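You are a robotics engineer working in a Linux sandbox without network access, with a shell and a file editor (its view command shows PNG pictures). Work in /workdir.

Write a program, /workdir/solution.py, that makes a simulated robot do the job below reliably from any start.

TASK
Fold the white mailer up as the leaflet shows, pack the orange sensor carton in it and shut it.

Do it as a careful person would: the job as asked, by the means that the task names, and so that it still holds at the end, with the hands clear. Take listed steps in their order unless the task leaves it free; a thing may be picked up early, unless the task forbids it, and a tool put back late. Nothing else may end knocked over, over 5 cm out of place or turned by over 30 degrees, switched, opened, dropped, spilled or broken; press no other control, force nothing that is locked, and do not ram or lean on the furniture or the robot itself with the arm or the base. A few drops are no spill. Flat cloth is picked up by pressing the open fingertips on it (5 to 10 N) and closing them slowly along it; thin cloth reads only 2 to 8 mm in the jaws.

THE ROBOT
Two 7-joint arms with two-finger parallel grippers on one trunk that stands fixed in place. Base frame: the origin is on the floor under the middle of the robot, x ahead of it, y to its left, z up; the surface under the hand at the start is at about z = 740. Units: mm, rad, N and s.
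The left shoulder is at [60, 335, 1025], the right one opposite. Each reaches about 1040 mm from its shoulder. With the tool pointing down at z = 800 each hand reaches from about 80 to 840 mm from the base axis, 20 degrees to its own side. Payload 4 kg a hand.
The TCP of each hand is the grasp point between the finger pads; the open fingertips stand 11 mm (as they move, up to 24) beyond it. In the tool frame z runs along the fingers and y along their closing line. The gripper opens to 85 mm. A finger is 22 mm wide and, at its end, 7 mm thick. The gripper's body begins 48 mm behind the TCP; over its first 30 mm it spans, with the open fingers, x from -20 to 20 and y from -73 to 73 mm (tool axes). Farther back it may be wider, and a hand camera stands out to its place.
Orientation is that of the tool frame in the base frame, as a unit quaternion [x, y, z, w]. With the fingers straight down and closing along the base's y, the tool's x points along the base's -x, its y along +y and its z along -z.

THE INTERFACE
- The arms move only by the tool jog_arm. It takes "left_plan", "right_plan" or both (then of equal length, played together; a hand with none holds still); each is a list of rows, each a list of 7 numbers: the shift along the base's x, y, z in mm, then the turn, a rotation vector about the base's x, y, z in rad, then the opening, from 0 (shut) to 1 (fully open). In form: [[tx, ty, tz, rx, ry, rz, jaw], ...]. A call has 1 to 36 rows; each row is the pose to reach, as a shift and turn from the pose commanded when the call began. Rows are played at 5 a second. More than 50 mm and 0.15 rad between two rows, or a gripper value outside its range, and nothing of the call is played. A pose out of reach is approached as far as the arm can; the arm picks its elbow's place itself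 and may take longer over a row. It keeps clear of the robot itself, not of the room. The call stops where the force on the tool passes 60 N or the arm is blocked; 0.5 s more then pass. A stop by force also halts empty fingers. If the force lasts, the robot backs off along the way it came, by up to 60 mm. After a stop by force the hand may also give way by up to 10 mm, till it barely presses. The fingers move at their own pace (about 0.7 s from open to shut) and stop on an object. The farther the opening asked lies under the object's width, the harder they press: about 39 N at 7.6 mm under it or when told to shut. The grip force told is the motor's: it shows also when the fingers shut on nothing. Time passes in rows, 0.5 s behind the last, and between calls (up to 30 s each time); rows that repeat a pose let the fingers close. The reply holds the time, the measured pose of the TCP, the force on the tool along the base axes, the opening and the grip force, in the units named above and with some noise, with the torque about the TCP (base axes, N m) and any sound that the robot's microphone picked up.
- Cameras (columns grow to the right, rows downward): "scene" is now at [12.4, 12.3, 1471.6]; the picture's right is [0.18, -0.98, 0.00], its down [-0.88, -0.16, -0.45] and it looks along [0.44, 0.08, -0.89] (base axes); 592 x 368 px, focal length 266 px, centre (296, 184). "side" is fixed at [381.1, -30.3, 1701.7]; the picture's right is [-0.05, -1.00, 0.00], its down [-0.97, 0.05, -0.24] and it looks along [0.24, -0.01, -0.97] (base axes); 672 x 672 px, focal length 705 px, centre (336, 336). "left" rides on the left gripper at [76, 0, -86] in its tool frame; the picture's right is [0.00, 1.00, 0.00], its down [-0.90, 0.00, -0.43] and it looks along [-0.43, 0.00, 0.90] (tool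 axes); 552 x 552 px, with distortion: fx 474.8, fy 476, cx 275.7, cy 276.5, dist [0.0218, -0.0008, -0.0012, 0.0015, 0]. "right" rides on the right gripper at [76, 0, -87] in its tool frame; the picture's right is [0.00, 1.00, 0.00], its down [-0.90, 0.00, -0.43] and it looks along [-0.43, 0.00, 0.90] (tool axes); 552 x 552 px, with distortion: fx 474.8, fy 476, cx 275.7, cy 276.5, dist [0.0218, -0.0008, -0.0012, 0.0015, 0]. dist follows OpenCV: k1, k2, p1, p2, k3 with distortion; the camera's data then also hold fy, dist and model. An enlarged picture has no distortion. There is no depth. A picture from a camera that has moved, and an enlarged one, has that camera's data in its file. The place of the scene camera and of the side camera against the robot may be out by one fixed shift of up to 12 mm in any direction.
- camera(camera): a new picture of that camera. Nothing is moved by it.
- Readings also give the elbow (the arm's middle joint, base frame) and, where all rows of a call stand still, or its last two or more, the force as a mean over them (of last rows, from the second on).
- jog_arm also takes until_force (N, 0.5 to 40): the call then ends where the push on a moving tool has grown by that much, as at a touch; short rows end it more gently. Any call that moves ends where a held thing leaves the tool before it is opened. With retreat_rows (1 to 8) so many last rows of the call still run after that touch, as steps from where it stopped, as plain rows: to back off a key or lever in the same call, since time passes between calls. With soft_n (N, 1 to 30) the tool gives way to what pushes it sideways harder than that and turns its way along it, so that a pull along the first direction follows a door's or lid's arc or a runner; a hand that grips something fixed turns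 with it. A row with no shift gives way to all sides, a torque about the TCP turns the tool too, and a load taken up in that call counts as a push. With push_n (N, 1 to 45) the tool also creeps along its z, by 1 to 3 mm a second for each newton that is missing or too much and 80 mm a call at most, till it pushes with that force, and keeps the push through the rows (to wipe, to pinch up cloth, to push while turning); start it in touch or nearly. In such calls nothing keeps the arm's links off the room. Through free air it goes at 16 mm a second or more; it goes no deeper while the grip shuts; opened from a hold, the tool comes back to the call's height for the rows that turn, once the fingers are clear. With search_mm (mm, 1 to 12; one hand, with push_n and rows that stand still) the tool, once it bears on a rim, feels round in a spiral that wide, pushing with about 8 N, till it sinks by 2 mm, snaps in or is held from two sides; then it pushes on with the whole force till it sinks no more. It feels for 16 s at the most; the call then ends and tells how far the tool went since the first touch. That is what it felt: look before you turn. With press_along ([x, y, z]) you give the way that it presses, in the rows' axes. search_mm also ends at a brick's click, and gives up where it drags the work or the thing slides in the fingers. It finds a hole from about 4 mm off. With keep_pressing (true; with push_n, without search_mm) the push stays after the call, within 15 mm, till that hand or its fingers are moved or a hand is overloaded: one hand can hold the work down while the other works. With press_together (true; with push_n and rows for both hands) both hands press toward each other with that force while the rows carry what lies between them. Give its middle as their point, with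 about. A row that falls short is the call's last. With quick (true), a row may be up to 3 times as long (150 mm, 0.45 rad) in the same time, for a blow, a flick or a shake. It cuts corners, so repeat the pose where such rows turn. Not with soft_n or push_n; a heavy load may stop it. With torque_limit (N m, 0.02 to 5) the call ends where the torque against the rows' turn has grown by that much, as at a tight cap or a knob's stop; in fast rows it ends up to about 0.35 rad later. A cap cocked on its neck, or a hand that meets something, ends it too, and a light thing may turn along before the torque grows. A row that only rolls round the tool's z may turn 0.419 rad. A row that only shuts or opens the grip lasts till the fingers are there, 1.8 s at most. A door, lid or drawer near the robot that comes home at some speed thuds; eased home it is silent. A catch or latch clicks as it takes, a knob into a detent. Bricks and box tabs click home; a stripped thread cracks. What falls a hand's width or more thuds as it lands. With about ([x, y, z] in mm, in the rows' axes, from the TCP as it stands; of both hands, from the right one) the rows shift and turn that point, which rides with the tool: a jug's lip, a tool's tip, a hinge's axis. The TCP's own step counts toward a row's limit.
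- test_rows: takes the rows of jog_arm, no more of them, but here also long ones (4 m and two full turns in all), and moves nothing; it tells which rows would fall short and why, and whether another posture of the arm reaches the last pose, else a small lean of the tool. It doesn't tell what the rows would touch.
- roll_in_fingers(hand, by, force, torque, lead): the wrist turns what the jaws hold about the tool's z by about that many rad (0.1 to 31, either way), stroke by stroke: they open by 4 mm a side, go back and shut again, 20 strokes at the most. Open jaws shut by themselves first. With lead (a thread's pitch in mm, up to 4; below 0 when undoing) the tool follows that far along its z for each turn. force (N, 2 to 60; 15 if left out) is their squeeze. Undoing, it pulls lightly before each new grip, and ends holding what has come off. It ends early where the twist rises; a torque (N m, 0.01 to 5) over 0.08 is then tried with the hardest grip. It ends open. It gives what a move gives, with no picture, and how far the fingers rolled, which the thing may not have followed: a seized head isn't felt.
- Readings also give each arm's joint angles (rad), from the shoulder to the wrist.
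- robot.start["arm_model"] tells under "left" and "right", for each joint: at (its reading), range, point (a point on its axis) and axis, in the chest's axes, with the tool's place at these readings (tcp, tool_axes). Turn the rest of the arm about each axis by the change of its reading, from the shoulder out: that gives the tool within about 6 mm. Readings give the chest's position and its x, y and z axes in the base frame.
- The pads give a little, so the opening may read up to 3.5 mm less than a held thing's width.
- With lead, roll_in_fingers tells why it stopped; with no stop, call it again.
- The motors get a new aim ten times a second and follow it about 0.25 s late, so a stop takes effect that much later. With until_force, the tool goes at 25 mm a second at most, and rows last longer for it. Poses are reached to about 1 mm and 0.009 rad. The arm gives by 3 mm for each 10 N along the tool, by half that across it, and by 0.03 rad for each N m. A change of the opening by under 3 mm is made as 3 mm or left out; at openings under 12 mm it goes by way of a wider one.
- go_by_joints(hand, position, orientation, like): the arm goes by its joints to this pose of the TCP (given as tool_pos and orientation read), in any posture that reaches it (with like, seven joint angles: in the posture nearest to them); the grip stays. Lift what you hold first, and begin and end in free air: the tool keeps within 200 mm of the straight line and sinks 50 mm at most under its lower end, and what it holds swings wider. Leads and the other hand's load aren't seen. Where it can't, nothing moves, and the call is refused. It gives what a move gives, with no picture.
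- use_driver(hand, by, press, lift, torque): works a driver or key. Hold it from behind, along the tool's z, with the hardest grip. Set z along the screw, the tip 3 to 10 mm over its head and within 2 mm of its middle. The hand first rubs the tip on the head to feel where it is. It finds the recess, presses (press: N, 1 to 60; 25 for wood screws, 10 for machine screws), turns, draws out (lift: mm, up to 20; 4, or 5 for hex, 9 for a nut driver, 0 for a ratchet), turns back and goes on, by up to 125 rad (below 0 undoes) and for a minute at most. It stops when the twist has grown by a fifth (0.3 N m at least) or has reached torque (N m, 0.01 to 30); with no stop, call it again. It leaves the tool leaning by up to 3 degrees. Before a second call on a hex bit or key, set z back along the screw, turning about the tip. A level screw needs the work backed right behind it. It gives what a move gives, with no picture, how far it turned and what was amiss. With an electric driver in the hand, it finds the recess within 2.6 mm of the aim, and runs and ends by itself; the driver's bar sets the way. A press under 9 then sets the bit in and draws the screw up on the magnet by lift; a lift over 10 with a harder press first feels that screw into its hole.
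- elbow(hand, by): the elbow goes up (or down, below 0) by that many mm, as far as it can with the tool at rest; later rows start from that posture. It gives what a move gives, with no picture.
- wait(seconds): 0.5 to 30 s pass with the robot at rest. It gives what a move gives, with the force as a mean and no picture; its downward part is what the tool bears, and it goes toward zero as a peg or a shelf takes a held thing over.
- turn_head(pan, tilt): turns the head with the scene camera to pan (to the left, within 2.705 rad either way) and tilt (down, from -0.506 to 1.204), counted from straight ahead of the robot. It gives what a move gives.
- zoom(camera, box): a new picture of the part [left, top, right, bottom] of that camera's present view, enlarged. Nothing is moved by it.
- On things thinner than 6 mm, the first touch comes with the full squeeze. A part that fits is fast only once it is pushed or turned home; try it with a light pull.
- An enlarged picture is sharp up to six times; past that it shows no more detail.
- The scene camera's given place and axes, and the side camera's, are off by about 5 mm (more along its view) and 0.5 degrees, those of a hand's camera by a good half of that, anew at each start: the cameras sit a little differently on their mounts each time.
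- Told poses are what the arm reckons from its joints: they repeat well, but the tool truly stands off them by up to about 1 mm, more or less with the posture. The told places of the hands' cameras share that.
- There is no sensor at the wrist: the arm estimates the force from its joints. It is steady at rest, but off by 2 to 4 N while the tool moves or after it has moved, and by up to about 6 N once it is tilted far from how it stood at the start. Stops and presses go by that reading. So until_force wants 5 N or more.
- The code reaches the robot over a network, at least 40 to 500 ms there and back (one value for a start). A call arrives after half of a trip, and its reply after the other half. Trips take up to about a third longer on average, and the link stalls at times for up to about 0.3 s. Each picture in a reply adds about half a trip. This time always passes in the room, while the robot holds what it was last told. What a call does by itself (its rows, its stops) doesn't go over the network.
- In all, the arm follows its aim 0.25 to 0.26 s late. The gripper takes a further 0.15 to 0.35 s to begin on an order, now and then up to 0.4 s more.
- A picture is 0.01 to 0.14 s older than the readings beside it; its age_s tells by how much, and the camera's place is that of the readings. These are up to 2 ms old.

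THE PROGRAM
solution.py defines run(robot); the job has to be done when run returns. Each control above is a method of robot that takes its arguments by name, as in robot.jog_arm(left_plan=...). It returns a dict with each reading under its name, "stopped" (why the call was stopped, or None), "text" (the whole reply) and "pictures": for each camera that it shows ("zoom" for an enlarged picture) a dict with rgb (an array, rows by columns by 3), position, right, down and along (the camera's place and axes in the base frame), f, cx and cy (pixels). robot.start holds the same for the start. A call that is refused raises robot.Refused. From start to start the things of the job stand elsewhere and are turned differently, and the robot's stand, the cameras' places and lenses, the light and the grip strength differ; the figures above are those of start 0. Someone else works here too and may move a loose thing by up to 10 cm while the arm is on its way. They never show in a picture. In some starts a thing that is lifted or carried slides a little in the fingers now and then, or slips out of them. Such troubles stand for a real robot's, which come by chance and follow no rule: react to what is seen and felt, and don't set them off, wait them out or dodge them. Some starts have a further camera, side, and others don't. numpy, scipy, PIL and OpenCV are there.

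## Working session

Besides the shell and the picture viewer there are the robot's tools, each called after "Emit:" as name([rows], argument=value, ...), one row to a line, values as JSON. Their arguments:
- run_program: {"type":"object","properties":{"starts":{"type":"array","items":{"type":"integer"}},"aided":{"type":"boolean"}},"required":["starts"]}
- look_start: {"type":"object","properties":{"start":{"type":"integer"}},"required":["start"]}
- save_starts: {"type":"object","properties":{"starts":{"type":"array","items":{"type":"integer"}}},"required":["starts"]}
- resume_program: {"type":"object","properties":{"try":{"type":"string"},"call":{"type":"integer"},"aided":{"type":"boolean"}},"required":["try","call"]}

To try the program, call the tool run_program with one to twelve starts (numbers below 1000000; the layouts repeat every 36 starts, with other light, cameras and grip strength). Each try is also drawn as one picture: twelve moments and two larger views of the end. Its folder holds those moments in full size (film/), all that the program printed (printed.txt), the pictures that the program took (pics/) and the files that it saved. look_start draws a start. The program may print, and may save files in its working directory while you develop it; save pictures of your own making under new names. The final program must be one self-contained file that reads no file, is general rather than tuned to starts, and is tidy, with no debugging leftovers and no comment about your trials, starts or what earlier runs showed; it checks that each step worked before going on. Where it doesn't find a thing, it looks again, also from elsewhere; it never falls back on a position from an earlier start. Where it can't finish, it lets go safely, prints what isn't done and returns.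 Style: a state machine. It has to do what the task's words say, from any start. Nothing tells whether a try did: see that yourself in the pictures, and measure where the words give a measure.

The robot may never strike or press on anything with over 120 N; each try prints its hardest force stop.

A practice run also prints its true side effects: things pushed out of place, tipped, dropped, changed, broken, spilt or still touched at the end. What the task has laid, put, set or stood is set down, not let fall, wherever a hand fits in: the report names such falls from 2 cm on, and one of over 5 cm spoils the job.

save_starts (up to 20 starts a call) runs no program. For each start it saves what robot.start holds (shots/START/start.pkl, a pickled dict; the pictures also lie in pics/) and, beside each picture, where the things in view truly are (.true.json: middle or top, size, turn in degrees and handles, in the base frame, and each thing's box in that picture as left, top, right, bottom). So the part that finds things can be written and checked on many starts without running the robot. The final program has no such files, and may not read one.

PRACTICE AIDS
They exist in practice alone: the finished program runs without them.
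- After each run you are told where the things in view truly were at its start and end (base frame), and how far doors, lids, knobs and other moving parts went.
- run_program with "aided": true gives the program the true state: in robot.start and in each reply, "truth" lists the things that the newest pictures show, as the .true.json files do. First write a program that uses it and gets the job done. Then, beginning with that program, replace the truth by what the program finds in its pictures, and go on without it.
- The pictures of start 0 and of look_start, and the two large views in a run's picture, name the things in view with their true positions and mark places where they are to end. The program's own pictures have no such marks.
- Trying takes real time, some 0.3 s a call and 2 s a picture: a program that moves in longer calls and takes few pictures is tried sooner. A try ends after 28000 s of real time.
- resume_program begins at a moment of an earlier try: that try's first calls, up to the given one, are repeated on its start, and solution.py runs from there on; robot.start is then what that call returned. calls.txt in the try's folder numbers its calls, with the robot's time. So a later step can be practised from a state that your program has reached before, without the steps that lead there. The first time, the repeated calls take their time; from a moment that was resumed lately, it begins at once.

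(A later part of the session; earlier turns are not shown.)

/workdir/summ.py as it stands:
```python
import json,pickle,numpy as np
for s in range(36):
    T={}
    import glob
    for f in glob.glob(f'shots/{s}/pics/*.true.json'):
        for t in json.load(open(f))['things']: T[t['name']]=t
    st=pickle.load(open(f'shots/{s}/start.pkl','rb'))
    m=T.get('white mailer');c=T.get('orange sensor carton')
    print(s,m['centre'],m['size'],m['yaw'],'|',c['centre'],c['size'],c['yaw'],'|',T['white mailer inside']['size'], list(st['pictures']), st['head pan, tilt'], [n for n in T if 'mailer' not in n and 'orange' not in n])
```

View /workdir/runs/025_start0/film.png

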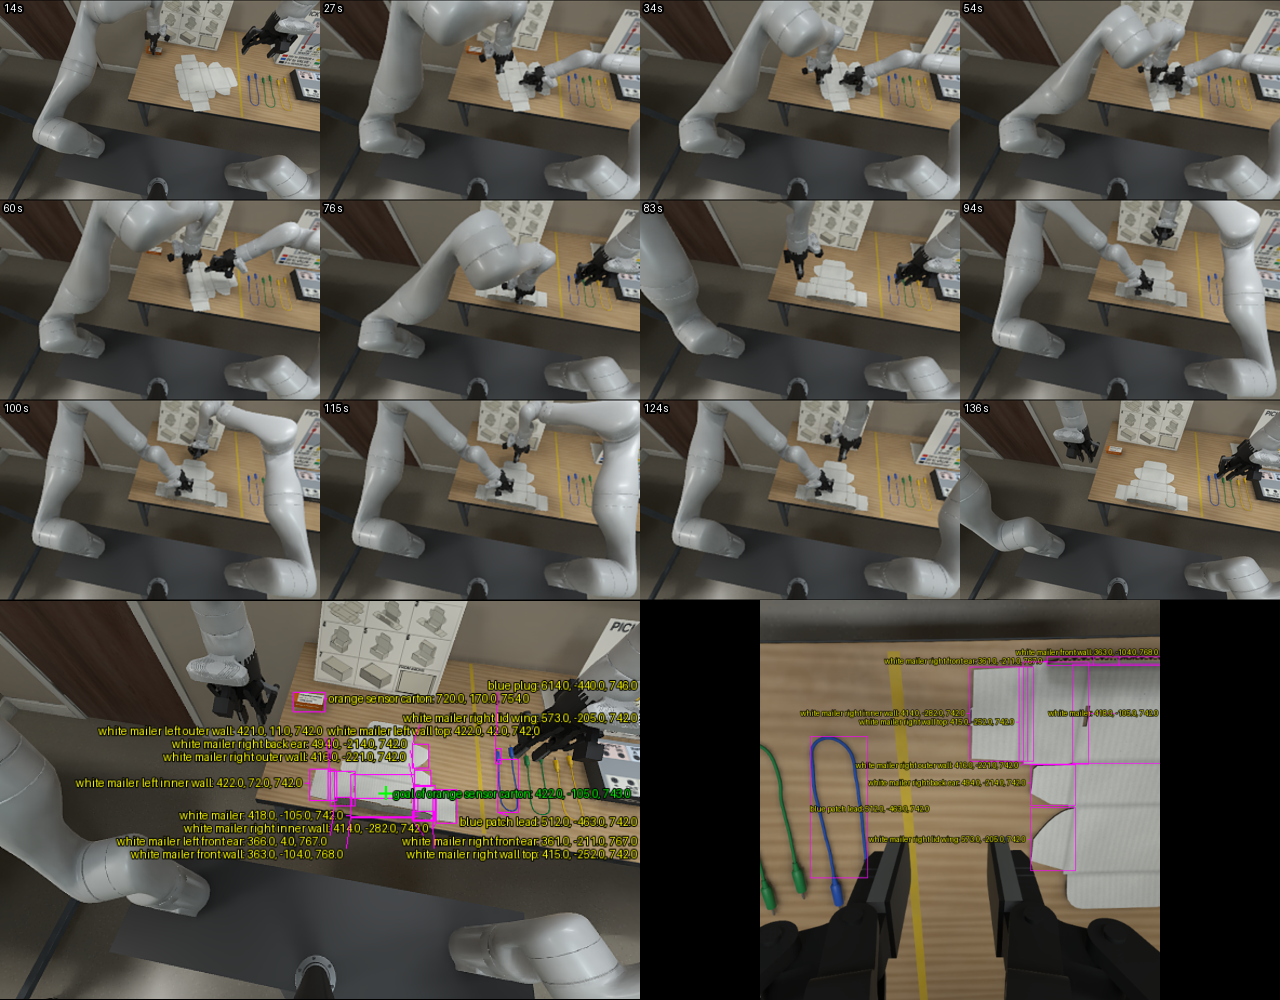

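```bash
cd /workdir; ls; cat dev/lib.py
```

```text
__pycache__
dev
geo.py
lay.py
mont.py
pics
rect.py
runs
shots
solution.py
start0
summ.py
t1.py
t2.py
t3.py
import numpy as np, cv2, re
from scipy.spatial.transform import Rotation as Rot
from numpy import radians as rad, degrees as deg
A=lambda *a: np.array(a,float)
def unit(v): v=np.asarray(v,float); return v/np.linalg.norm(v)
def rv(v): return Rot.from_rotvec(v).as_matrix()
def Rz(a): return rv([0,0,a])
def logR(R): return Rot.from_matrix(R).as_rotvec()
def tip_len(w): return 11+np.sqrt(57.5**2-(37-(85.3-w)/2)**2)-44
def frame(z,x):
    z=unit(z); x=np.asarray(x,float); x=unit(x-z*(x@z)); return np.stack([x,np.cross(z,x),z],1)
class Bot:
    def __init__(s,robot):
        s.r=robot; s.last=robot.start; s.cmd={}; s.jaw={}; s.T={}; s.cams={}
        for h in('left','right'):
            s.cmd[h]=s.meas(h); s.jaw[h]=min(1,s.last[h+'_gripper_width']/85.3)
        s.take(robot.start)
    def take(s,r):
        if 'left_tool_pos' in r: s.last=r
        s.cams.update({c:k for c,k in r.get('pictures',{}).items() if c in('scene','side')})
        t=r.get('truth')
        if t:
            if isinstance(t,dict): t=t.get('things',[])
            s.fresh=[x['name'].replace('white mailer ','') for x in t]
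            for x in t: s.T[x['name'].replace('white mailer ','')]=x
        return r
    def meas(s,h): return np.array(s.last[h+'_tool_pos'],float),Rot.from_quat(s.last[h+'_orientation']).as_matrix()
    def force(s,h): return np.array(s.last[h+'_ft_force'])
    def path(s,h,way,step,turn):
        p,R=s.cmd[h]; j=s.jaw[h]; segs=[]
        for w in way:
            if w is None: w=(p,R,j)
            q,Q,k=w; k=j if k is None else k
            n=max(1,int(np.ceil(max(np.linalg.norm(q-p)/step,np.linalg.norm(logR(Q@R.T))/turn)-1e-6)))
            segs.append((p,R,j,q,Q,k,n)); p,R,j=q,Q,k
        return segs
    def go(s,left=None,right=None,step=30,turn=0.12,**kw):
        W={h:w for h,w in(('left',left),('right',right)) if w}
        m=max(len(w) for w in W.values())
        S={h:s.path(h,list(w)+[None]*(m-len(w)),step,turn) for h,w in W.items()}
        rows={h:[] for h in W}
        for i in range(m):
            n=max(S[h][i][6] for h in W)
            for h in W:
                p,R,j,q,Q,k,_=S[h][i]; d=logR(Q@R.T)
                for t in np.arange(1,n+1)/n: rows[h].append((p+(q-p)*t,rv(d*t)@R,k))
        N=len(next(iter(rows.values()))); i=0
        while i<N:
            e=min(N,i+36)
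            for h in W:
                for k in range(i,e):
                    if np.linalg.norm(logR(rows[h][k][1]@s.cmd[h][1].T))>2.9: e=k; break
            plan={h+'_plan':[[*map(float,p-s.cmd[h][0]),*map(float,logR(R@s.cmd[h][1].T)),float(k)] for p,R,k in rows[h][i:e]] for h in W}
            r=s.take(s.r.jog_arm(**plan,**kw))
            if r['stopped']:
                m=re.search(r'row (\d+)',r['stopped']); k=min(e-1,i+int(m.group(1))-1) if m else e-1
                for h in W:
                    a,Ra=s.cmd[h] if k==i else rows[h][k-1][:2]; c,Rc=rows[h][k][:2]; p,R=s.meas(h)
                    t=np.clip((p-a)@(c-a)/max((c-a)@(c-a),1e-6),-3,1)
                    s.cmd[h]=(a+(c-a)*t,rv(logR(Rc@Ra.T)*max(t,0))@Ra); s.jaw[h]=rows[h][k][2]
                if 'held thing left' in r['stopped']: print('  (left the tool)',k,N); i=k; continue
                print('  STOP',r['stopped'][:90]); return r
            for h in W: s.cmd[h]=rows[h][e-1][:2]; s.jaw[h]=rows[h][e-1][2]
            if 'push_n' in kw or 'soft_n' in kw:
                for h in W: s.cmd[h]=s.meas(h)
            extra=[l for l in r['text'].split('\n') if not l.startswith(('clock','left_','right_','chest','head','left joints','right joints'))]
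            if extra: print('  NOTE',extra)
            if any('out of reach' in l or 'short by' in l for l in extra): raise RuntimeError('short')
            i=e
        return r
    def err(s,h):
        p,R=s.meas(h); return np.round(p-s.cmd[h][0],1),np.round(deg(logR(R@s.cmd[h][1].T)),1)
    def pic(s,c): return s.take(s.r.camera(camera=c))['pictures'][c]
    def look(s,c,P,half):
        """zoom on the point P"""
        k=s.cams.get(c)
        if k is None: k=s.pic(c)
        u,v=proj(k,np.asarray(P,float)); d=(P-k['position'])@np.array(k['along']); r=half*k['f']/d
        H,W=k['rgb'].shape[:2]; ry=r*H/W
        return s.take(s.r.zoom(camera=c,box=[int(max(0,u-r)),int(max(0,v-ry)),int(min(W,u+r)),int(min(H,v+ry))]))['pictures']['zoom']
    def angles(s):
        sh=lambda n:''.join(w[0] for w in n.split()) if n!='lid' else 'lid'
        return ' '.join(f"{sh(n)}={s.T[n]['now']:.0f}" for n in sorted(s.fresh) if 'now' in s.T[n] and abs(s.T[n]['now'])>0.5)+f" @{s.T['white mailer']['centre']} {s.T['white mailer']['yaw']} t{s.T['white mailer']['tilt']}"
def proj(c,P):
    d=P-np.array(c['position']); z=d@np.array(c['along'])
    x=d@np.array(c['right'])/z; y=d@np.array(c['down'])/z
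    if 'dist' in c:
        k1,k2,p1,p2,k3=c['dist']; r2=x*x+y*y; f=1+k1*r2+k2*r2*r2+k3*r2**3
        x,y=x*f+2*p1*x*y+p2*(r2+2*x*x), y*f+p1*(r2+2*y*y)+2*p2*x*y
    return x*c['f']+c['cx'], y*c.get('fy',c['f'])+c['cy']
class Frame:
    def __init__(s,x,y,yaw,z=740.): s.o=A(x,y,z); s.yaw=yaw; s.R=Rz(yaw)
    def p(s,*a): return s.o+s.R@np.array(a if len(a)>1 else a[0],float)
    def inv(s,P): return s.R.T@(np.asarray(P)-s.o)
    def tool(s,tip,z,x,w=0,off=(0,0)):
        """pose with the finger-end point (off: tool x,y) at tip"""
        R=s.R@frame(z,x); return s.p(tip)-R@A(off[0],off[1],tip_len(w)),R,w/85.3
np.set_printoptions(precision=1,suppress=True,linewidth=150)
```

```bash
cd /workdir; cat dev/ops.py; cat dev/e4.py; cat dev/e5.py; cat dev/mk.sh; cat mont.py; cat dev/kin.py
```

```text
DOWN=A(0,0,-1); EX,EY,EZ=np.eye(3)
def box(b):
    b.take(b.r.wait(seconds=0.5)); m=b.T['white mailer']; return Frame(m['centre'][0],m['centre'][1],rad(m['yaw']))
def lean(s,beta): return A(-s*np.cos(rad(beta)),0,-np.sin(rad(beta)))
HAND={-1:'left',1:'right'}
both=lambda f:{HAND[s]:f(s) for s in(-1,1)}
def pad(F,p,z,cam,w,toward=None,jaw=None):
    """pose with the tip edge of the pad that lies `toward` (None: the middle) at p"""
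    R=frame(z,cam); off=0 if toward is None else np.sign(R[:,1]@toward)*w/2
    P,R,j=F.tool(p,z,cam,w,(0,off)); return P,R,(j if jaw is None else jaw)
def say(b,*a): print(f"{b.last['clock']:.0f}",*a,'L',b.force('left'),f"{b.last['left_gripper_width']:.1f}",'R',b.force('right'),f"{b.last['right_gripper_width']:.1f}",b.angles())
def snap(b,M,half=230): b.look('scene',M.p(0,30,40),half)
def carton(b):
    c=b.T['orange sensor carton']; return Frame(c['centre'][0],c['centre'][1],rad(c['yaw']))
def move_carton(b,h,C,D,x=(1,0,0),z1=0,high=120):
    P=lambda F,z,w:(F.p(0,0,27+z),F.R@frame(DOWN,x),w/85.3)
    travel(b,**{h:P(C,high,75)})
    b.go(**{h:[P(C,20,75),P(C,0,75),P(C,0,37),P(C,0,37)]},step=20); print('grip',b.last[h+'_gripper_width'],b.last[h+'_grip_force'])
    b.go(**{h:[P(C,high,37),P(D,high,37),P(D,z1+10,37)]})
    b.go(**{h:[P(D,z1,37),P(D,z1,55),P(D,z1,55)]},step=4)
    b.go(**{h:[P(D,high,55)]})
W0=Frame(0,0,rad(-90))
def home_pose(s): return W0.tool((s*280+60,400,240),DOWN,(0,-1,0),30)
def home(b): travel(b,**both(home_pose))
def hold_pose(M,s,x,y,z,beta=50):
    """shut fingers leaning to the hand's own side"""
    return W0.tool(W0.inv(M.p(x,y,z+7*np.cos(rad(beta)))),lean(s,beta),(0,-1,0))

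def press(b,h,pose,n):
    """sink from just above the card till the hand presses with about n newtons"""
    b.go(**{h:[pose(6)]},step=25); f0=b.force(h)[2]; z=3-n*0.35
    for _ in range(3):
        b.go(**{h:[pose(z)]},step=6); f=b.force(h)[2]-f0
        if f>0.85*n: break
        z-=min(8,(n-f)*0.55)
    say(b,'press',round(z,1))
def raise_panel(b,h,M,edge,out,R,cam,w=0,n=16,top=90):
    H=edge-out*R
    P=lambda r,a,dz=0:pad(M,H+out*(r*np.cos(rad(a))+11)+EZ*(r*np.sin(rad(a))+dz),DOWN,cam,w)
    b.go(**{h:[P(R+5,0,8)]}); b.go(**{h:[P(R+4,0,-.5)]},step=5); f0=b.force(h); d=7.
    for _ in range(3):
        b.go(**{h:[P(R-d,0,-.5)]},step=5); f=(b.force(h)-f0)@M.R@out; say(b,'push',d,round(f,1))
        if f>0.88*n: break
        d+=min(6,(n-f)*0.6)
    arc=[P(R-d*np.interp(a,(30,60,90),(1,.5,.35)),a,-.5) for a in np.arange(5,top+1,5)]
    b.go(**{h:arc[:7]},step=6); say(b,'arc'); b.go(**{h:arc[7:]},step=6); say(b,'arc')
    b.go(**{h:[P(R+15,top)]},step=8); say(b,'off')
def over(M,edge,out,cam,w=0,z=120): return pad(M,edge+out*16+EZ*z,DOWN,cam,w)
def front_wall(b,M,s):
    h,g=HAND[s],HAND[-s]; x=28; edge=A(x,-106.7,0); cam=-EY
    hold=lambda z:hold_pose(M,-s,x,24,z)
    travel(b,**{h:over(M,edge,-EY,cam),g:hold(120)}); press(b,g,hold,32)
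    raise_panel(b,h,M,edge,-EY,55.2,cam)
    S=lambda y,z:pad(M,A(x,y-11,z),DOWN,cam,0)
    T=lambda a,r=44:S(-51.5-r*np.cos(rad(a))-1.5*np.sin(rad(a)),1.5+r*np.sin(rad(a))-1.5*np.cos(rad(a)))
    b.go(**{h:[S(-105,70),S(-105,28)]}); b.go(**{h:[S(-75,36)]+[T(a) for a in(90,105,120,130,137)]},step=8); say(b,137)
    for a in(141,145): b.go(**{h:[T(a)]}); say(b,a)
    b.take(b.r.wait(seconds=9)); say(b,'held')
    b.go(**{h:[T(a) for a in(130,115,100,85)]+[S(-75,44),S(-75,120)]},step=12); say(b,'free')
    b.go(**{g:[hold(10),hold(120)]})
def steer(b,h,M,N,cam):
    Q=lambda F,w=3,jaw=0,z=30:pad(F,A(-28*cam[0],-53,z),DOWN,cam,w,None,jaw)
    travel(b,**{h:Q(M,50,None,120)}); b.go(**{h:[Q(M,50,None,38),Q(M,20,None,33),Q(M),Q(M)]},step=15); say(b,'pinch')
    Fs=[Frame(*(M.o+(N.o-M.o)*t)[:2],M.yaw+(N.yaw-M.yaw)*t) for t in np.arange(1,13)/12]
    b.go(**{h:[Q(F) for F in Fs]},step=15,turn=0.08); say(b,'moved')
    b.go(**{h:[Q(N,40,None,36)]*3+[Q(N,40,None,120)]}); say(b,'free')
def back_wall(b,M,s):
    h,g=HAND[s],HAND[-s]; x=0; edge=A(x,255,0)
    hold=lambda z:hold_pose(M,-s,x,15,z)
    travel(b,**{h:over(M,edge,EY,-EY),g:hold(120)}); press(b,g,hold,32)
    raise_panel(b,h,M,edge,EY,48.9,-EY)
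    cam=A(-s,0,0)
    Q=lambda a,r,w=3,jaw=0,dz=0,dy=0:pad(M,A(x,51.5+r*np.cos(rad(a))+dy,1.5+r*np.sin(rad(a))+6+dz),DOWN,cam,w,None,jaw)
    travel(b,**{h:Q(0,154.6,70,None,70,12)}); b.go(**{h:[Q(0,154.6,70,None,8,12),Q(0,154.6,40,None,4,4),Q(0,154.6),Q(0,154.6)]},step=12); say(b,'pinch')
    for A_ in((0,5,10),(15,20,25),(30,40,50),(60,70,80),(90,100)):
        b.go(**{h:[Q(a,154.6+np.interp(a,(30,60),(4,1))) for a in A_]},step=12); say(b,A_[-1])
    snap(b,M)
    b.go(**{h:[Q(80,155),Q(60,155),Q(60,155,60,None,4),Q(60,155,60,None,4),Q(60,155,60,None,70)]}); say(b,'free')
    b.go(**{g:[hold(10),hold(120)]})
def run(robot):
    b=Bot(robot); M=box(b)
    front_wall(b,M,-1); travel(b,right=home_pose(1))
    steer(b,'left',box(b),Frame(440,-100,rad(-90)),A(-1,0,0))
    home(b); M=box(b); snap(b,M); say(b)
    back_wall(b,M,1)
    home(b); M=box(b); snap(b,M); say(b)
def run(robot):
    b=Bot(robot); M=Frame(540,-113,rad(-163.3)); x=-28; h,g='left','right'
    S=lambda y,z:pad(M,A(x,y-11,z),DOWN,A(0,-1,0),0)
    P=lambda r,a,dz=0:S(-51.5-r*np.cos(rad(a)),r*np.sin(rad(a))+dz)
    travel(b,**{h:P(60,0,120),g:hold_pose(M,1,x,22,120)})
    b.go(**{h:[P(60,0,8)],g:[hold_pose(M,1,x,22,12)]})
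    b.go(**{h:[P(59,0,-.5)],g:[hold_pose(M,1,x,22,-17)]},step=5); say(b,'down',b.err(h))
    pr=lambda *a:print(*a,M.R.T@b.err(h)[0],M.R.T@b.force(h),b.angles())
    b.go(**{h:[P(44,0,-.5)]},step=4); pr('push')
    for a,r in((5,44),(10,44),(15,44),(20,44),(25,44),(30,45),(35,46),(40,48),(45,49),(50,50),(60,51)):
        b.go(**{h:[P(r,a,-.5)]},step=4); pr(a)
    b.go(**{h:[S(-53,45)]},step=5); pr(90)
    b.go(**{h:[S(-53,21.5)]},step=5); pr('low')
    for y in(-51,-49,-47,-45,-43,-41,-39,-45,-50,-55,-60,-65,-70): b.go(**{h:[S(y,21.5)]},step=5); pr(y)
#!/bin/bash
cd /workdir/dev; cat lib.py kin.py "$@" > ../solution.py; python3 -m py_compile ../solution.py
import sys,glob
from PIL import Image,ImageDraw
run=sys.argv[1]; 
d=sorted(glob.glob(f'runs/{run}*'))[-1] if not run.startswith('runs') else run
fs=[f for f in sorted(glob.glob(d+'/pics/*.png')) if '/000_' not in f]
sel=sys.argv[2] if len(sys.argv)>2 else ':'
fs=eval(f'fs[{sel}]') if ':' in sel else [fs[int(i)] for i in sel.split(',')]
w=int(sys.argv[3]) if len(sys.argv)>3 else 592
cols=int(sys.argv[4]) if len(sys.argv)>4 else min(len(fs),max(1,1800//w))
ims=[Image.open(f).convert('RGB') for f in fs]; ims=[i.resize((w,int(i.size[1]*w/i.size[0])),Image.LANCZOS) for i in ims]
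rows=[ims[i:i+cols] for i in range(0,len(ims),cols)]
H=[max(i.size[1] for i in r) for r in rows]
W=Image.new('RGB',(w*cols,sum(H))); k=0
for j,r in enumerate(rows):
    for i,im in enumerate(r):
        ImageDraw.Draw(im).text((3,3),fs[k].split('/')[-1][:-4],fill=(255,255,0)); k+=1
        W.paste(im,(w*i,sum(H[:j])))
W.save('pics/m.png'); print(d,len(fs),W.size)
def skew(a): return np.array([[0,-a[2],a[1]],[a[2],0,-a[0]],[-a[1],a[0],0]])
class Chain:
    def __init__(s,m,chest=(0,0,1024.9)):
        s.q0=np.array(m['at']); s.lim=np.array(m['range']); s.pt=np.array(m['point'])+chest
        s.ax=np.array([unit(a) for a in m['axis']]); s.tcp=np.array(m['tcp'])+chest
        u,_,v=np.linalg.svd(np.array(m['tool_axes']).T); s.R0=u@v
        s.K=[skew(a) for a in s.ax]; s.K2=[k@k for k in s.K]
    def fk(s,q):
        R=np.eye(3); t=np.zeros(3); P=np.empty((7,3)); X=np.empty((7,3)); d=q-s.q0
        for i in range(7):
            P[i]=R@s.pt[i]+t; X[i]=R@s.ax[i]
            R=R@(np.eye(3)+np.sin(d[i])*s.K[i]+(1-np.cos(d[i]))*s.K2[i]); t=P[i]-R@s.pt[i]
        return R@s.tcp+t,R@s.R0,P,X
    def ik(s,p,R,q,n=60,pull=0.1):
        q=np.array(q,float); mid=s.lim.mean(1); half=(s.lim[:,1]-s.lim[:,0])/2
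        for i in range(n):
            a,B,P,X=s.fk(q); e=np.r_[(p-a)/300,cv2.Rodrigues(R@B.T)[0].ravel()]
            if np.abs(e).max()<1e-3 and (i>8 or not pull): break
            J=np.r_[np.cross(X,a-P).T/300,X.T]; Ji=J.T@np.linalg.inv(J@J.T+1e-3*np.eye(6))
            g=-((q-mid)/half)**7*pull
            dq=Ji@e+(np.eye(7)-Ji@J)@g; dq*=min(1,0.4/np.abs(dq).max())
            q=np.clip(q+dq,s.lim[:,0],s.lim[:,1])
        return q,np.abs(e).max()<5e-3
    def margin(s,q): return np.minimum(q-s.lim[:,0],s.lim[:,1]-q)
def solve(C,p,R,q):
    """posture near q's elbow, with the wrist roll in range"""
    best=None
    for j7 in(q[6],0,-1.8,1.8):
        g=np.array(q,float); g[6]=j7; s,ok=C.ik(p,R,g,n=80)
        if ok:
            c=np.abs(s-q)[:6].sum()*0.3-min(C.margin(s).min(),0.4)*5
            if best is None or c<best[0]: best=(c,s)
    return None if best is None else best[1]
def route(b,h,w,n=8):
    C=b.C[h]; q=np.array(b.last[h+'_joint angles']); s=solve(C,w[0],w[1],q)
    if s is None: raise RuntimeError(f'no ik {h} {w[0]}')
    p=b.cmd[h][0]
    return [(p+(w[0]-p)*t,C.fk(q+(s-q)*t)[1],w[2]) for t in np.arange(1,n)/n]+[w]
def travel(b,**W):
    if not hasattr(b,'C'): b.C={h:Chain(b.r.start['arm_model'][h]) for h in('left','right')}
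    return b.go(**{h:route(b,h,w) for h,w in W.items()},step=45,turn=0.145)
```

View /workdir/start0/pics/000_scene.png

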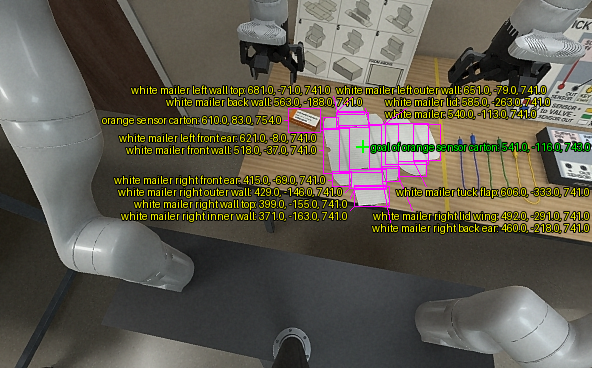

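View /workdir/start0/pics/000_side.png

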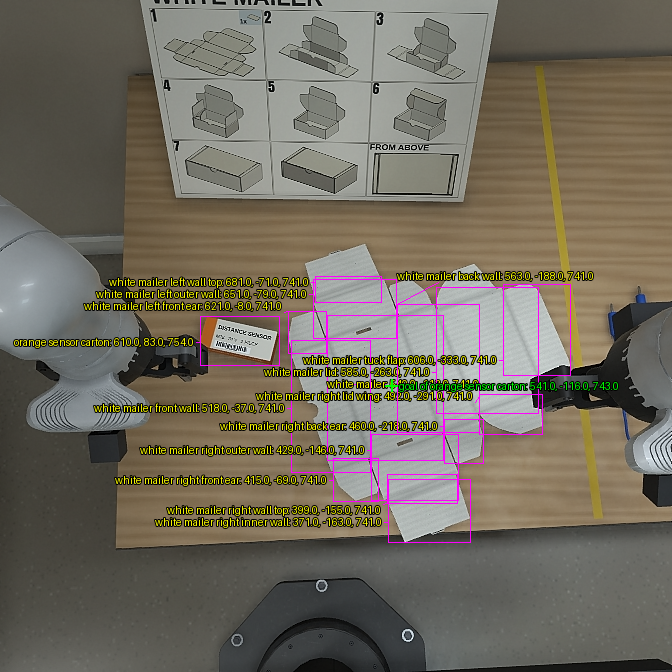

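```bash
cd /workdir; cat runs/025_start0/printed.txt | cut -c1-220; ls runs/025_start0 runs/025_start0/film; cat runs/025_start0/calls.txt | cut -c1-120 | tail -30; python3 summ.py | head -50
```

```text
27 press -16.2 L [1.4 2.  0.4] 0.0 R [-5.3 -5.8 34.2] 0.0  @[540.0, -112.0, 741.0] -163.0 t0
31 push 7.0 11.1 L [-4.5 13.4  4. ] 0.0 R [-4.7 -5.7 33.8] 0.0  @[540.0, -112.0, 741.0] -163.0 t0
32 push 9.958011290754836 16.2 L [-7.4 17.9  5.6] 0.0 R [-4.  -6.4 33.7] 0.0  @[541.0, -113.0, 741.0] -163.0 t0
34 arc L [-3.9 17.9  1.1] 0.0 R [-3.2 -6.9 34. ] 0.0 fw=26 @[542.0, -114.0, 741.0] -164.0 t0
36 arc L [-0.2  5.2  6.2] 0.0 R [-2.9 -6.7 34.1] 0.0 fw=91 @[542.0, -114.0, 741.0] -164.0 t0
38 off L [ 0.6  2.6 -0.5] 0.0 R [-2.9 -6.6 34.2] 0.0 fw=44 @[542.0, -114.0, 741.0] -164.0 t0
43 137 L [-1.7  6.4  3.7] 0.0 R [-2.6 -6.4 34.1] 0.0 fw=134 @[542.0, -114.0, 741.0] -164.0 t0
44 141 L [-2.2  7.4  4.3] 0.0 R [-2.5 -6.4 34. ] 0.0 fw=136 lfe=-3 rfe=-3 @[542.0, -114.0, 741.0] -164.0 t0
44 145 L [-4.8  8.6  6.4] 0.0 R [-2.4 -6.3 33.9] 0.0 fw=140 lfe=-9 rfe=-9 @[542.0, -114.0, 741.0] -164.0 t0
54 held L [-2.4  7.4  5.1] 0.0 R [-1.9 -6.1 33.7] 0.0 fw=140 lfe=-11 rfe=-11 @[543.0, -114.0, 741.0] -164.0 t0
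58 free L [0.7 1.7 0.5] 0.0 R [-1.9 -5.8 33.7] 0.0 fw=83 @[543.0, -113.0, 741.0] -164.0 t0
71 pinch L [2.4 1.5 1.5] 2.9 R [-0.6  0.6  0.9] 29.9 fw=90 @[541.0, -114.0, 742.0] -164.0 t0
76 moved L [1.  2.7 0.3] 2.9 R [-0.6  0.8  0.9] 29.9 fw=90 @[439.0, -102.0, 742.0] -90.0 t0
78 free L [ 1.4  2.1 -0.4] 40.0 R [-0.7  0.3  0.7] 29.9 fw=83 @[439.0, -101.0, 742.0] -90.0 t0
88 L [0.  2.6 0.4] 29.9 R [ 0.  -0.1  1.7] 29.9 fw=83 @[439.0, -101.0, 742.0] -90.0 t0
96 press -16.2 L [-6.2  9.  31.4] 0.0 R [-0.8 -1.1  0.3] 0.0 fw=83 @[439.0, -102.0, 741.0] -90.0 t0
100 push 7.0 11.3 L [-5.7  7.2 30.6] 0.0 R [12.2  2.5 -0.4] 0.0 fw=83 lid=1 @[439.0, -102.0, 741.0] -91.0 t0
101 push 9.82 13.8 L [-4.9  7.7 30.8] 0.0 R [14.7  0.4  0.4] 0.0 fw=83 lid=1 @[438.0, -103.0, 741.0] -91.0 t0
102 push 11.14 16.2 L [-5.1  7.2 31. ] 0.0 R [17.1  1.9  0.9] 0.0 fw=83 lid=1 @[438.0, -103.0, 741.0] -91.0 t0
104 arc L [-6.2  6.5 31.1] 0.0 R [19.7  0.6  1.7] 0.0 bw=1 fw=83 lid=8 tf=5 @[436.0, -103.0, 741.0] -91.0 t0
108 arc L [-6.   6.2 30.8] 0.0 R [ 1.3 -0.2  1.5] 0.0 fw=83 tf=17 @[436.0, -103.0, 741.0] -91.0 t0
109 off L [-6.   6.  30.7] 0.0 R [-0.7  0.2 -0.6] 0.0 fw=83 tf=17 @[436.0, -103.0, 741.0] -91.0 t0
  STOP stopped in row 9 (left hand): the force on the tool passed its limit at 60 N (the readings
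116 pinch L [0.6 0.1 6. ] 1.2 R [ 0.1 -0.5  0.5] 0.0 fw=82 rbe=1 rlw=1 tf=18 @[418.0, -105.0, 741.0] -91.0 t0
  NOTE ['stops so far: 1, the hardest at 60 N']
117 10 L [0.9 0.8 4.1] 0.0 R [0.2 0.1 0.5] 0.0 fw=82 rbe=1 rlw=1 tf=18 @[418.0, -105.0, 741.0] -91.0 t0
  NOTE ['stops so far: 1, the hardest at 60 N']
119 25 L [1.  1.  4.5] 0.0 R [-0.1  0.   0.7] 0.0 fw=82 rbe=1 tf=18 @[418.0, -105.0, 741.0] -91.0 t0
  NOTE ['stops so far: 1, the hardest at 60 N']
122 50 L [1.1 1.1 4.7] 0.0 R [ 0.5 -0.2  0.1] 0.0 fw=82 rbe=1 tf=18 @[418.0, -105.0, 741.0] -91.0 t0
  NOTE ['stops so far: 1, the hardest at 60 N']
124 80 L [1.  1.1 4.7] 0.0 R [ 1.8 -0.3  0.8] 0.0 fw=82 rbe=1 rlw=1 @[418.0, -105.0, 741.0] -91.0 t0
  NOTE ['stops so far: 1, the hardest at 60 N']
126 100 L [1.  1.1 4.7] 0.0 R [ 1.4 -0.1  1.1] 0.0 fw=82 rbe=1 rlw=1 @[418.0, -105.0, 741.0] -91.0 t0
  NOTE ['stops so far: 1, the hardest at 60 N']
129 free L [1.2 1.2 4.9] 0.0 R [ 0.3 -0.9  0. ] 60.0 fw=82 rbe=1 rlw=1 @[418.0, -105.0, 741.0] -91.0 t0
  NOTE ['stops so far: 1, the hardest at 60 N']
  NOTE ['stops so far: 1, the hardest at 60 N']
136 L [1.1 1.6 0.6] 29.9 R [1.  0.6 1.3] 29.9 fw=82 rbe=1 rlw=1 @[418.0, -105.0, 742.0] -91.0 t0
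runs/025_start0:
calls.txt
film
film.png
pics
printed.txt
solution.py

runs/025_start0/film:
00_14s.png
01_27s.png
02_34s.png
03_54s.png
04_60s.png
05_76s.png
06_83s.png
07_94s.png
08_100s.png
09_115s.png
10_124s.png
11_136s.png
33 83.0 s jog_arm
34 86.8 s jog_arm
35 88.0 s wait
36 88.1 s camera
37 88.4 s zoom
38 92.4 s jog_arm
39 94.2 s jog_arm
40 95.5 s jog_arm
41 96.5 s jog_arm
42 98.1 s jog_arm
43 99.2 s jog_arm
44 100.4 s jog_arm
45 101.3 s jog_arm
46 102.1 s jog_arm
47 104.2 s jog_arm
48 107.8 s jog_arm
49 109.0 s jog_arm
50 112.9 s jog_arm
51 115.5 s jog_arm
52 117.2 s jog_arm
53 119.2 s jog_arm
54 121.5 s jog_arm
55 124.0 s jog_arm
56 126.5 s jog_arm
57 126.7 s zoom
58 129.2 s jog_arm
59 130.9 s jog_arm
60 134.8 s jog_arm
61 135.9 s wait
62 136.1 s zoom
0 [540.0, -113.0, 741.0] [176.0, 103.0, 3.0] -163.0 | [610.0, 83.0, 754.0] [100.0, 42.0, 28.0] -105.0 | [132.0, 76.0] ['scene', 'right', 'left', 'side'] [0.178, 1.107] []
1 [568.0, -67.0, 741.0] [176.0, 103.0, 3.0] -149.0 | [616.0, 205.0, 754.0] [100.0, 42.0, 28.0] -42.0 | [132.0, 76.0] ['scene', 'right', 'left', 'side'] [0.447, 1.028] []
2 [578.0, -102.0, 741.0] [176.0, 103.0, 3.0] -55.0 | [385.0, -15.0, 754.0] [100.0, 42.0, 28.0] -9.0 | [132.0, 76.0] ['scene', 'right', 'left', 'side'] [-0.138, 1.007] []
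3 [536.0, -125.0, 741.0] [176.0, 103.0, 3.0] 66.0 | [526.0, 137.0, 754.0] [100.0, 42.0, 28.0] -70.0 | [132.0, 76.0] ['scene', 'right', 'left', 'side'] [0.014, 0.972] []
4 [471.0, -152.0, 741.0] [176.0, 103.0, 3.0] -173.0 | [677.0, 131.0, 754.0] [100.0, 42.0, 28.0] -20.0 | [132.0, 76.0] ['scene', 'right', 'left', 'side'] [-0.365, 1.107] ['blue plug', 'blue patch lead', 'green plug']
5 [431.0, -139.0, 741.0] [176.0, 103.0, 3.0] -50.0 | [469.0, 178.0, 754.0] [100.0, 42.0, 28.0] -24.0 | [132.0, 76.0] ['scene', 'right', 'left', 'side'] [0.258, 1.201] ['blue plug']
6 [543.0, -163.0, 741.0] [176.0, 103.0, 3.0] -42.0 | [400.0, 185.0, 754.0] [100.0, 42.0, 28.0] 56.0 | [132.0, 76.0] ['scene', 'right', 'left', 'side'] [-0.009, 1.021] []
7 [606.0, -241.0, 741.0] [176.0, 103.0, 3.0] -57.0 | [625.0, 54.0, 754.0] [100.0, 42.0, 28.0] 46.0 | [132.0, 76.0] ['scene', 'right', 'left', 'side'] [-0.047, 0.937] []
8 [480.0, 12.0, 741.0] [176.0, 103.0, 3.0] -62.0 | [485.0, 282.0, 754.0] [100.0, 42.0, 28.0] -104.0 | [132.0, 76.0] ['scene', 'right', 'left', 'side'] [0.487, 1.059] []
9 [552.0, 11.0, 741.0] [176.0, 103.0, 3.0] -63.0 | [529.0, 302.0, 754.0] [100.0, 42.0, 28.0] 174.0 | [132.0, 76.0] ['scene', 'right', 'left', 'side'] [0.182, 0.969] []
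10 [534.0, -160.0, 741.0] [176.0, 103.0, 3.0] -24.0 | [461.0, 119.0, 754.0] [100.0, 42.0, 28.0] -137.0 | [132.0, 76.0] ['scene', 'right', 'left', 'side'] [-0.031, 0.976] []
11 [560.0, -55.0, 741.0] [176.0, 103.0, 3.0] -105.0 | [377.0, 59.0, 754.0] [100.0, 42.0, 28.0] -65.0 | [132.0, 76.0] ['scene', 'right', 'left', 'side'] [0.084, 1.012] []
12 [592.0, -158.0, 741.0] [176.0, 103.0, 3.0] -141.0 | [528.0, 74.0, 754.0] [100.0, 42.0, 28.0] -70.0 | [132.0, 76.0] ['scene', 'right', 'left', 'side'] [0.239, 1.089] []
13 [565.0, -44.0, 741.0] [176.0, 103.0, 3.0] -85.0 | [431.0, 167.0, 754.0] [100.0, 42.0, 28.0] 120.0 | [132.0, 76.0] ['scene', 'right', 'left', 'side'] [0.204, 1.012] []
14 [671.0, -85.0, 741.0] [176.0, 103.0, 3.0] 142.0 | [450.0, 100.0, 754.0] [100.0, 42.0, 28.0] 28.0 | [132.0, 76.0] ['scene', 'right', 'left', 'side'] [-0.389, 1.004] []
15 [620.0, -192.0, 741.0] [176.0, 103.0, 3.0] -19.0 | [551.0, 68.0, 754.0] [100.0, 42.0, 28.0] 37.0 | [132.0, 76.0] ['scene', 'right', 'left', 'side'] [0.272, 0.817] []
16 [364.0, -143.0, 741.0] [176.0, 103.0, 3.0] -99.0 | [562.0, 128.0, 754.0] [100.0, 42.0, 28.0] -123.0 | [132.0, 76.0] ['scene', 'right', 'left', 'side'] [-0.094, 1.045] ['blue plug', 'green plug', 'blue patch lead']
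17 [426.0, -110.0, 741.0] [176.0, 103.0, 3.0] -66.0 | [473.0, 145.0, 754.0] [100.0, 42.0, 28.0] 81.0 | [132.0, 76.0] ['scene', 'right', 'left', 'side'] [-0.211, 1.058] ['blue plug']
18 [586.0, -159.0, 741.0] [176.0, 103.0, 3.0] 43.0 | [481.0, 122.0, 754.0] [100.0, 42.0, 28.0] 68.0 | [132.0, 76.0] ['scene', 'right', 'left', 'side'] [0.021, 0.963] []
19 [436.0, -41.0, 741.0] [176.0, 103.0, 3.0] -53.0 | [426.0, 220.0, 754.0] [100.0, 42.0, 28.0] 154.0 | [132.0, 76.0] ['scene', 'right', 'left', 'side'] [-0.047, 1.171] []
20 [480.0, -85.0, 741.0] [176.0, 103.0, 3.0] 169.0 | [577.0, 75.0, 754.0] [100.0, 42.0, 28.0] -162.0 | [132.0, 76.0] ['scene', 'right', 'left', 'side'] [-0.054, 0.986] []
21 [607.0, -163.0, 741.0] [176.0, 103.0, 3.0] -79.0 | [477.0, 64.0, 754.0] [100.0, 42.0, 28.0] -38.0 | [132.0, 76.0] ['scene', 'right', 'left', 'side'] [-0.246, 0.97] []
22 [395.0, -95.0, 741.0] [176.0, 103.0, 3.0] -116.0 | [579.0, 60.0, 754.0] [100.0, 42.0, 28.0] -59.0 | [132.0, 76.0] ['scene', 'right', 'left', 'side'] [-0.239, 1.079] []
23 [392.0, -133.0, 741.0] [176.0, 103.0, 3.0] -73.0 | [514.0, 99.0, 754.0] [100.0, 42.0, 28.0] 1.0 | [132.0, 76.0] ['scene', 'right', 'left', 'side'] [-0.531, 1.084] []
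24 [539.0, 4.0, 741.0] [176.0, 103.0, 3.0] 66.0 | [444.0, 228.0, 754.0] [100.0, 42.0, 28.0] 163.0 | [132.0, 76.0] ['scene', 'right', 'left', 'side'] [0.243, 0.988] []
25 [635.0, -168.0, 741.0] [176.0, 103.0, 3.0] -59.0 | [518.0, 163.0, 754.0] [100.0, 42.0, 28.0] 124.0 | [132.0, 76.0] ['scene', 'right', 'left', 'side'] [-0.337, 1.054] []
26 [590.0, -76.0, 741.0] [176.0, 103.0, 3.0] -143.0 | [374.0, 71.0, 754.0] [100.0, 42.0, 28.0] 21.0 | [132.0, 76.0] ['scene', 'right', 'left', 'side'] [-0.187, 1.047] []
27 [484.0, -140.0, 741.0] [176.0, 103.0, 3.0] 35.0 | [580.0, 130.0, 754.0] [100.0, 42.0, 28.0] -137.0 | [132.0, 76.0] ['scene', 'right', 'left', 'side'] [-0.208, 1.011] ['blue plug', 'blue patch lead', 'green plug']
28 [541.0, -94.0, 741.0] [176.0, 103.0, 3.0] -95.0 | [611.0, 171.0, 754.0] [100.0, 42.0, 28.0] -140.0 | [132.0, 76.0] ['scene', 'right', 'left', 'side'] [0.084, 0.97] []
29 [521.0, -5.0, 741.0] [176.0, 103.0, 3.0] 165.0 | [542.0, 365.0, 754.0] [100.0, 42.0, 28.0] -87.0 | [132.0, 76.0] ['scene', 'right', 'left', 'side'] [0.178, 0.984] []
30 [552.0, -113.0, 741.0] [176.0, 103.0, 3.0] -141.0 | [562.0, 132.0, 754.0] [100.0, 42.0, 28.0] 100.0 | [132.0, 76.0] ['scene', 'right', 'left', 'side'] [-0.129, 0.962] []
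31 [527.0, -160.0, 741.0] [176.0, 103.0, 3.0] -50.0 | [573.0, 131.0, 754.0] [100.0, 42.0, 28.0] -37.0 | [132.0, 76.0] ['scene', 'right', 'left', 'side'] [0.012, 0.979] []
32 [545.0, -122.0, 741.0] [176.0, 103.0, 3.0] -172.0 | [549.0, 165.0, 754.0] [100.0, 42.0, 28.0] 142.0 | [132.0, 76.0] ['scene', 'right', 'left', 'side'] [-0.162, 0.976] []
33 [359.0, -180.0, 742.0] [176.0, 103.0, 3.0] -129.0 | [536.0, 152.0, 754.0] [100.0, 42.0, 28.0] 41.0 | [132.0, 76.0] ['scene', 'right', 'left', 'side'] [-0.124, 1.068] ['blue plug', 'green plug', 'yellow plug']
34 [623.0, -94.0, 741.0] [176.0, 103.0, 3.0] -73.0 | [499.0, 172.0, 754.0] [100.0, 42.0, 28.0] -77.0 | [132.0, 76.0] ['scene', 'right', 'left', 'side'] [0.387, 1.058] []
35 [423.0, -141.0, 741.0] [176.0, 103.0, 3.0] -10.0 | [630.0, 122.0, 754.0] [100.0, 42.0, 28.0] 179.0 | [132.0, 76.0] ['scene', 'right', 'left', 'side'] [-0.141, 1.019] ['blue plug', 'blue patch lead']
```

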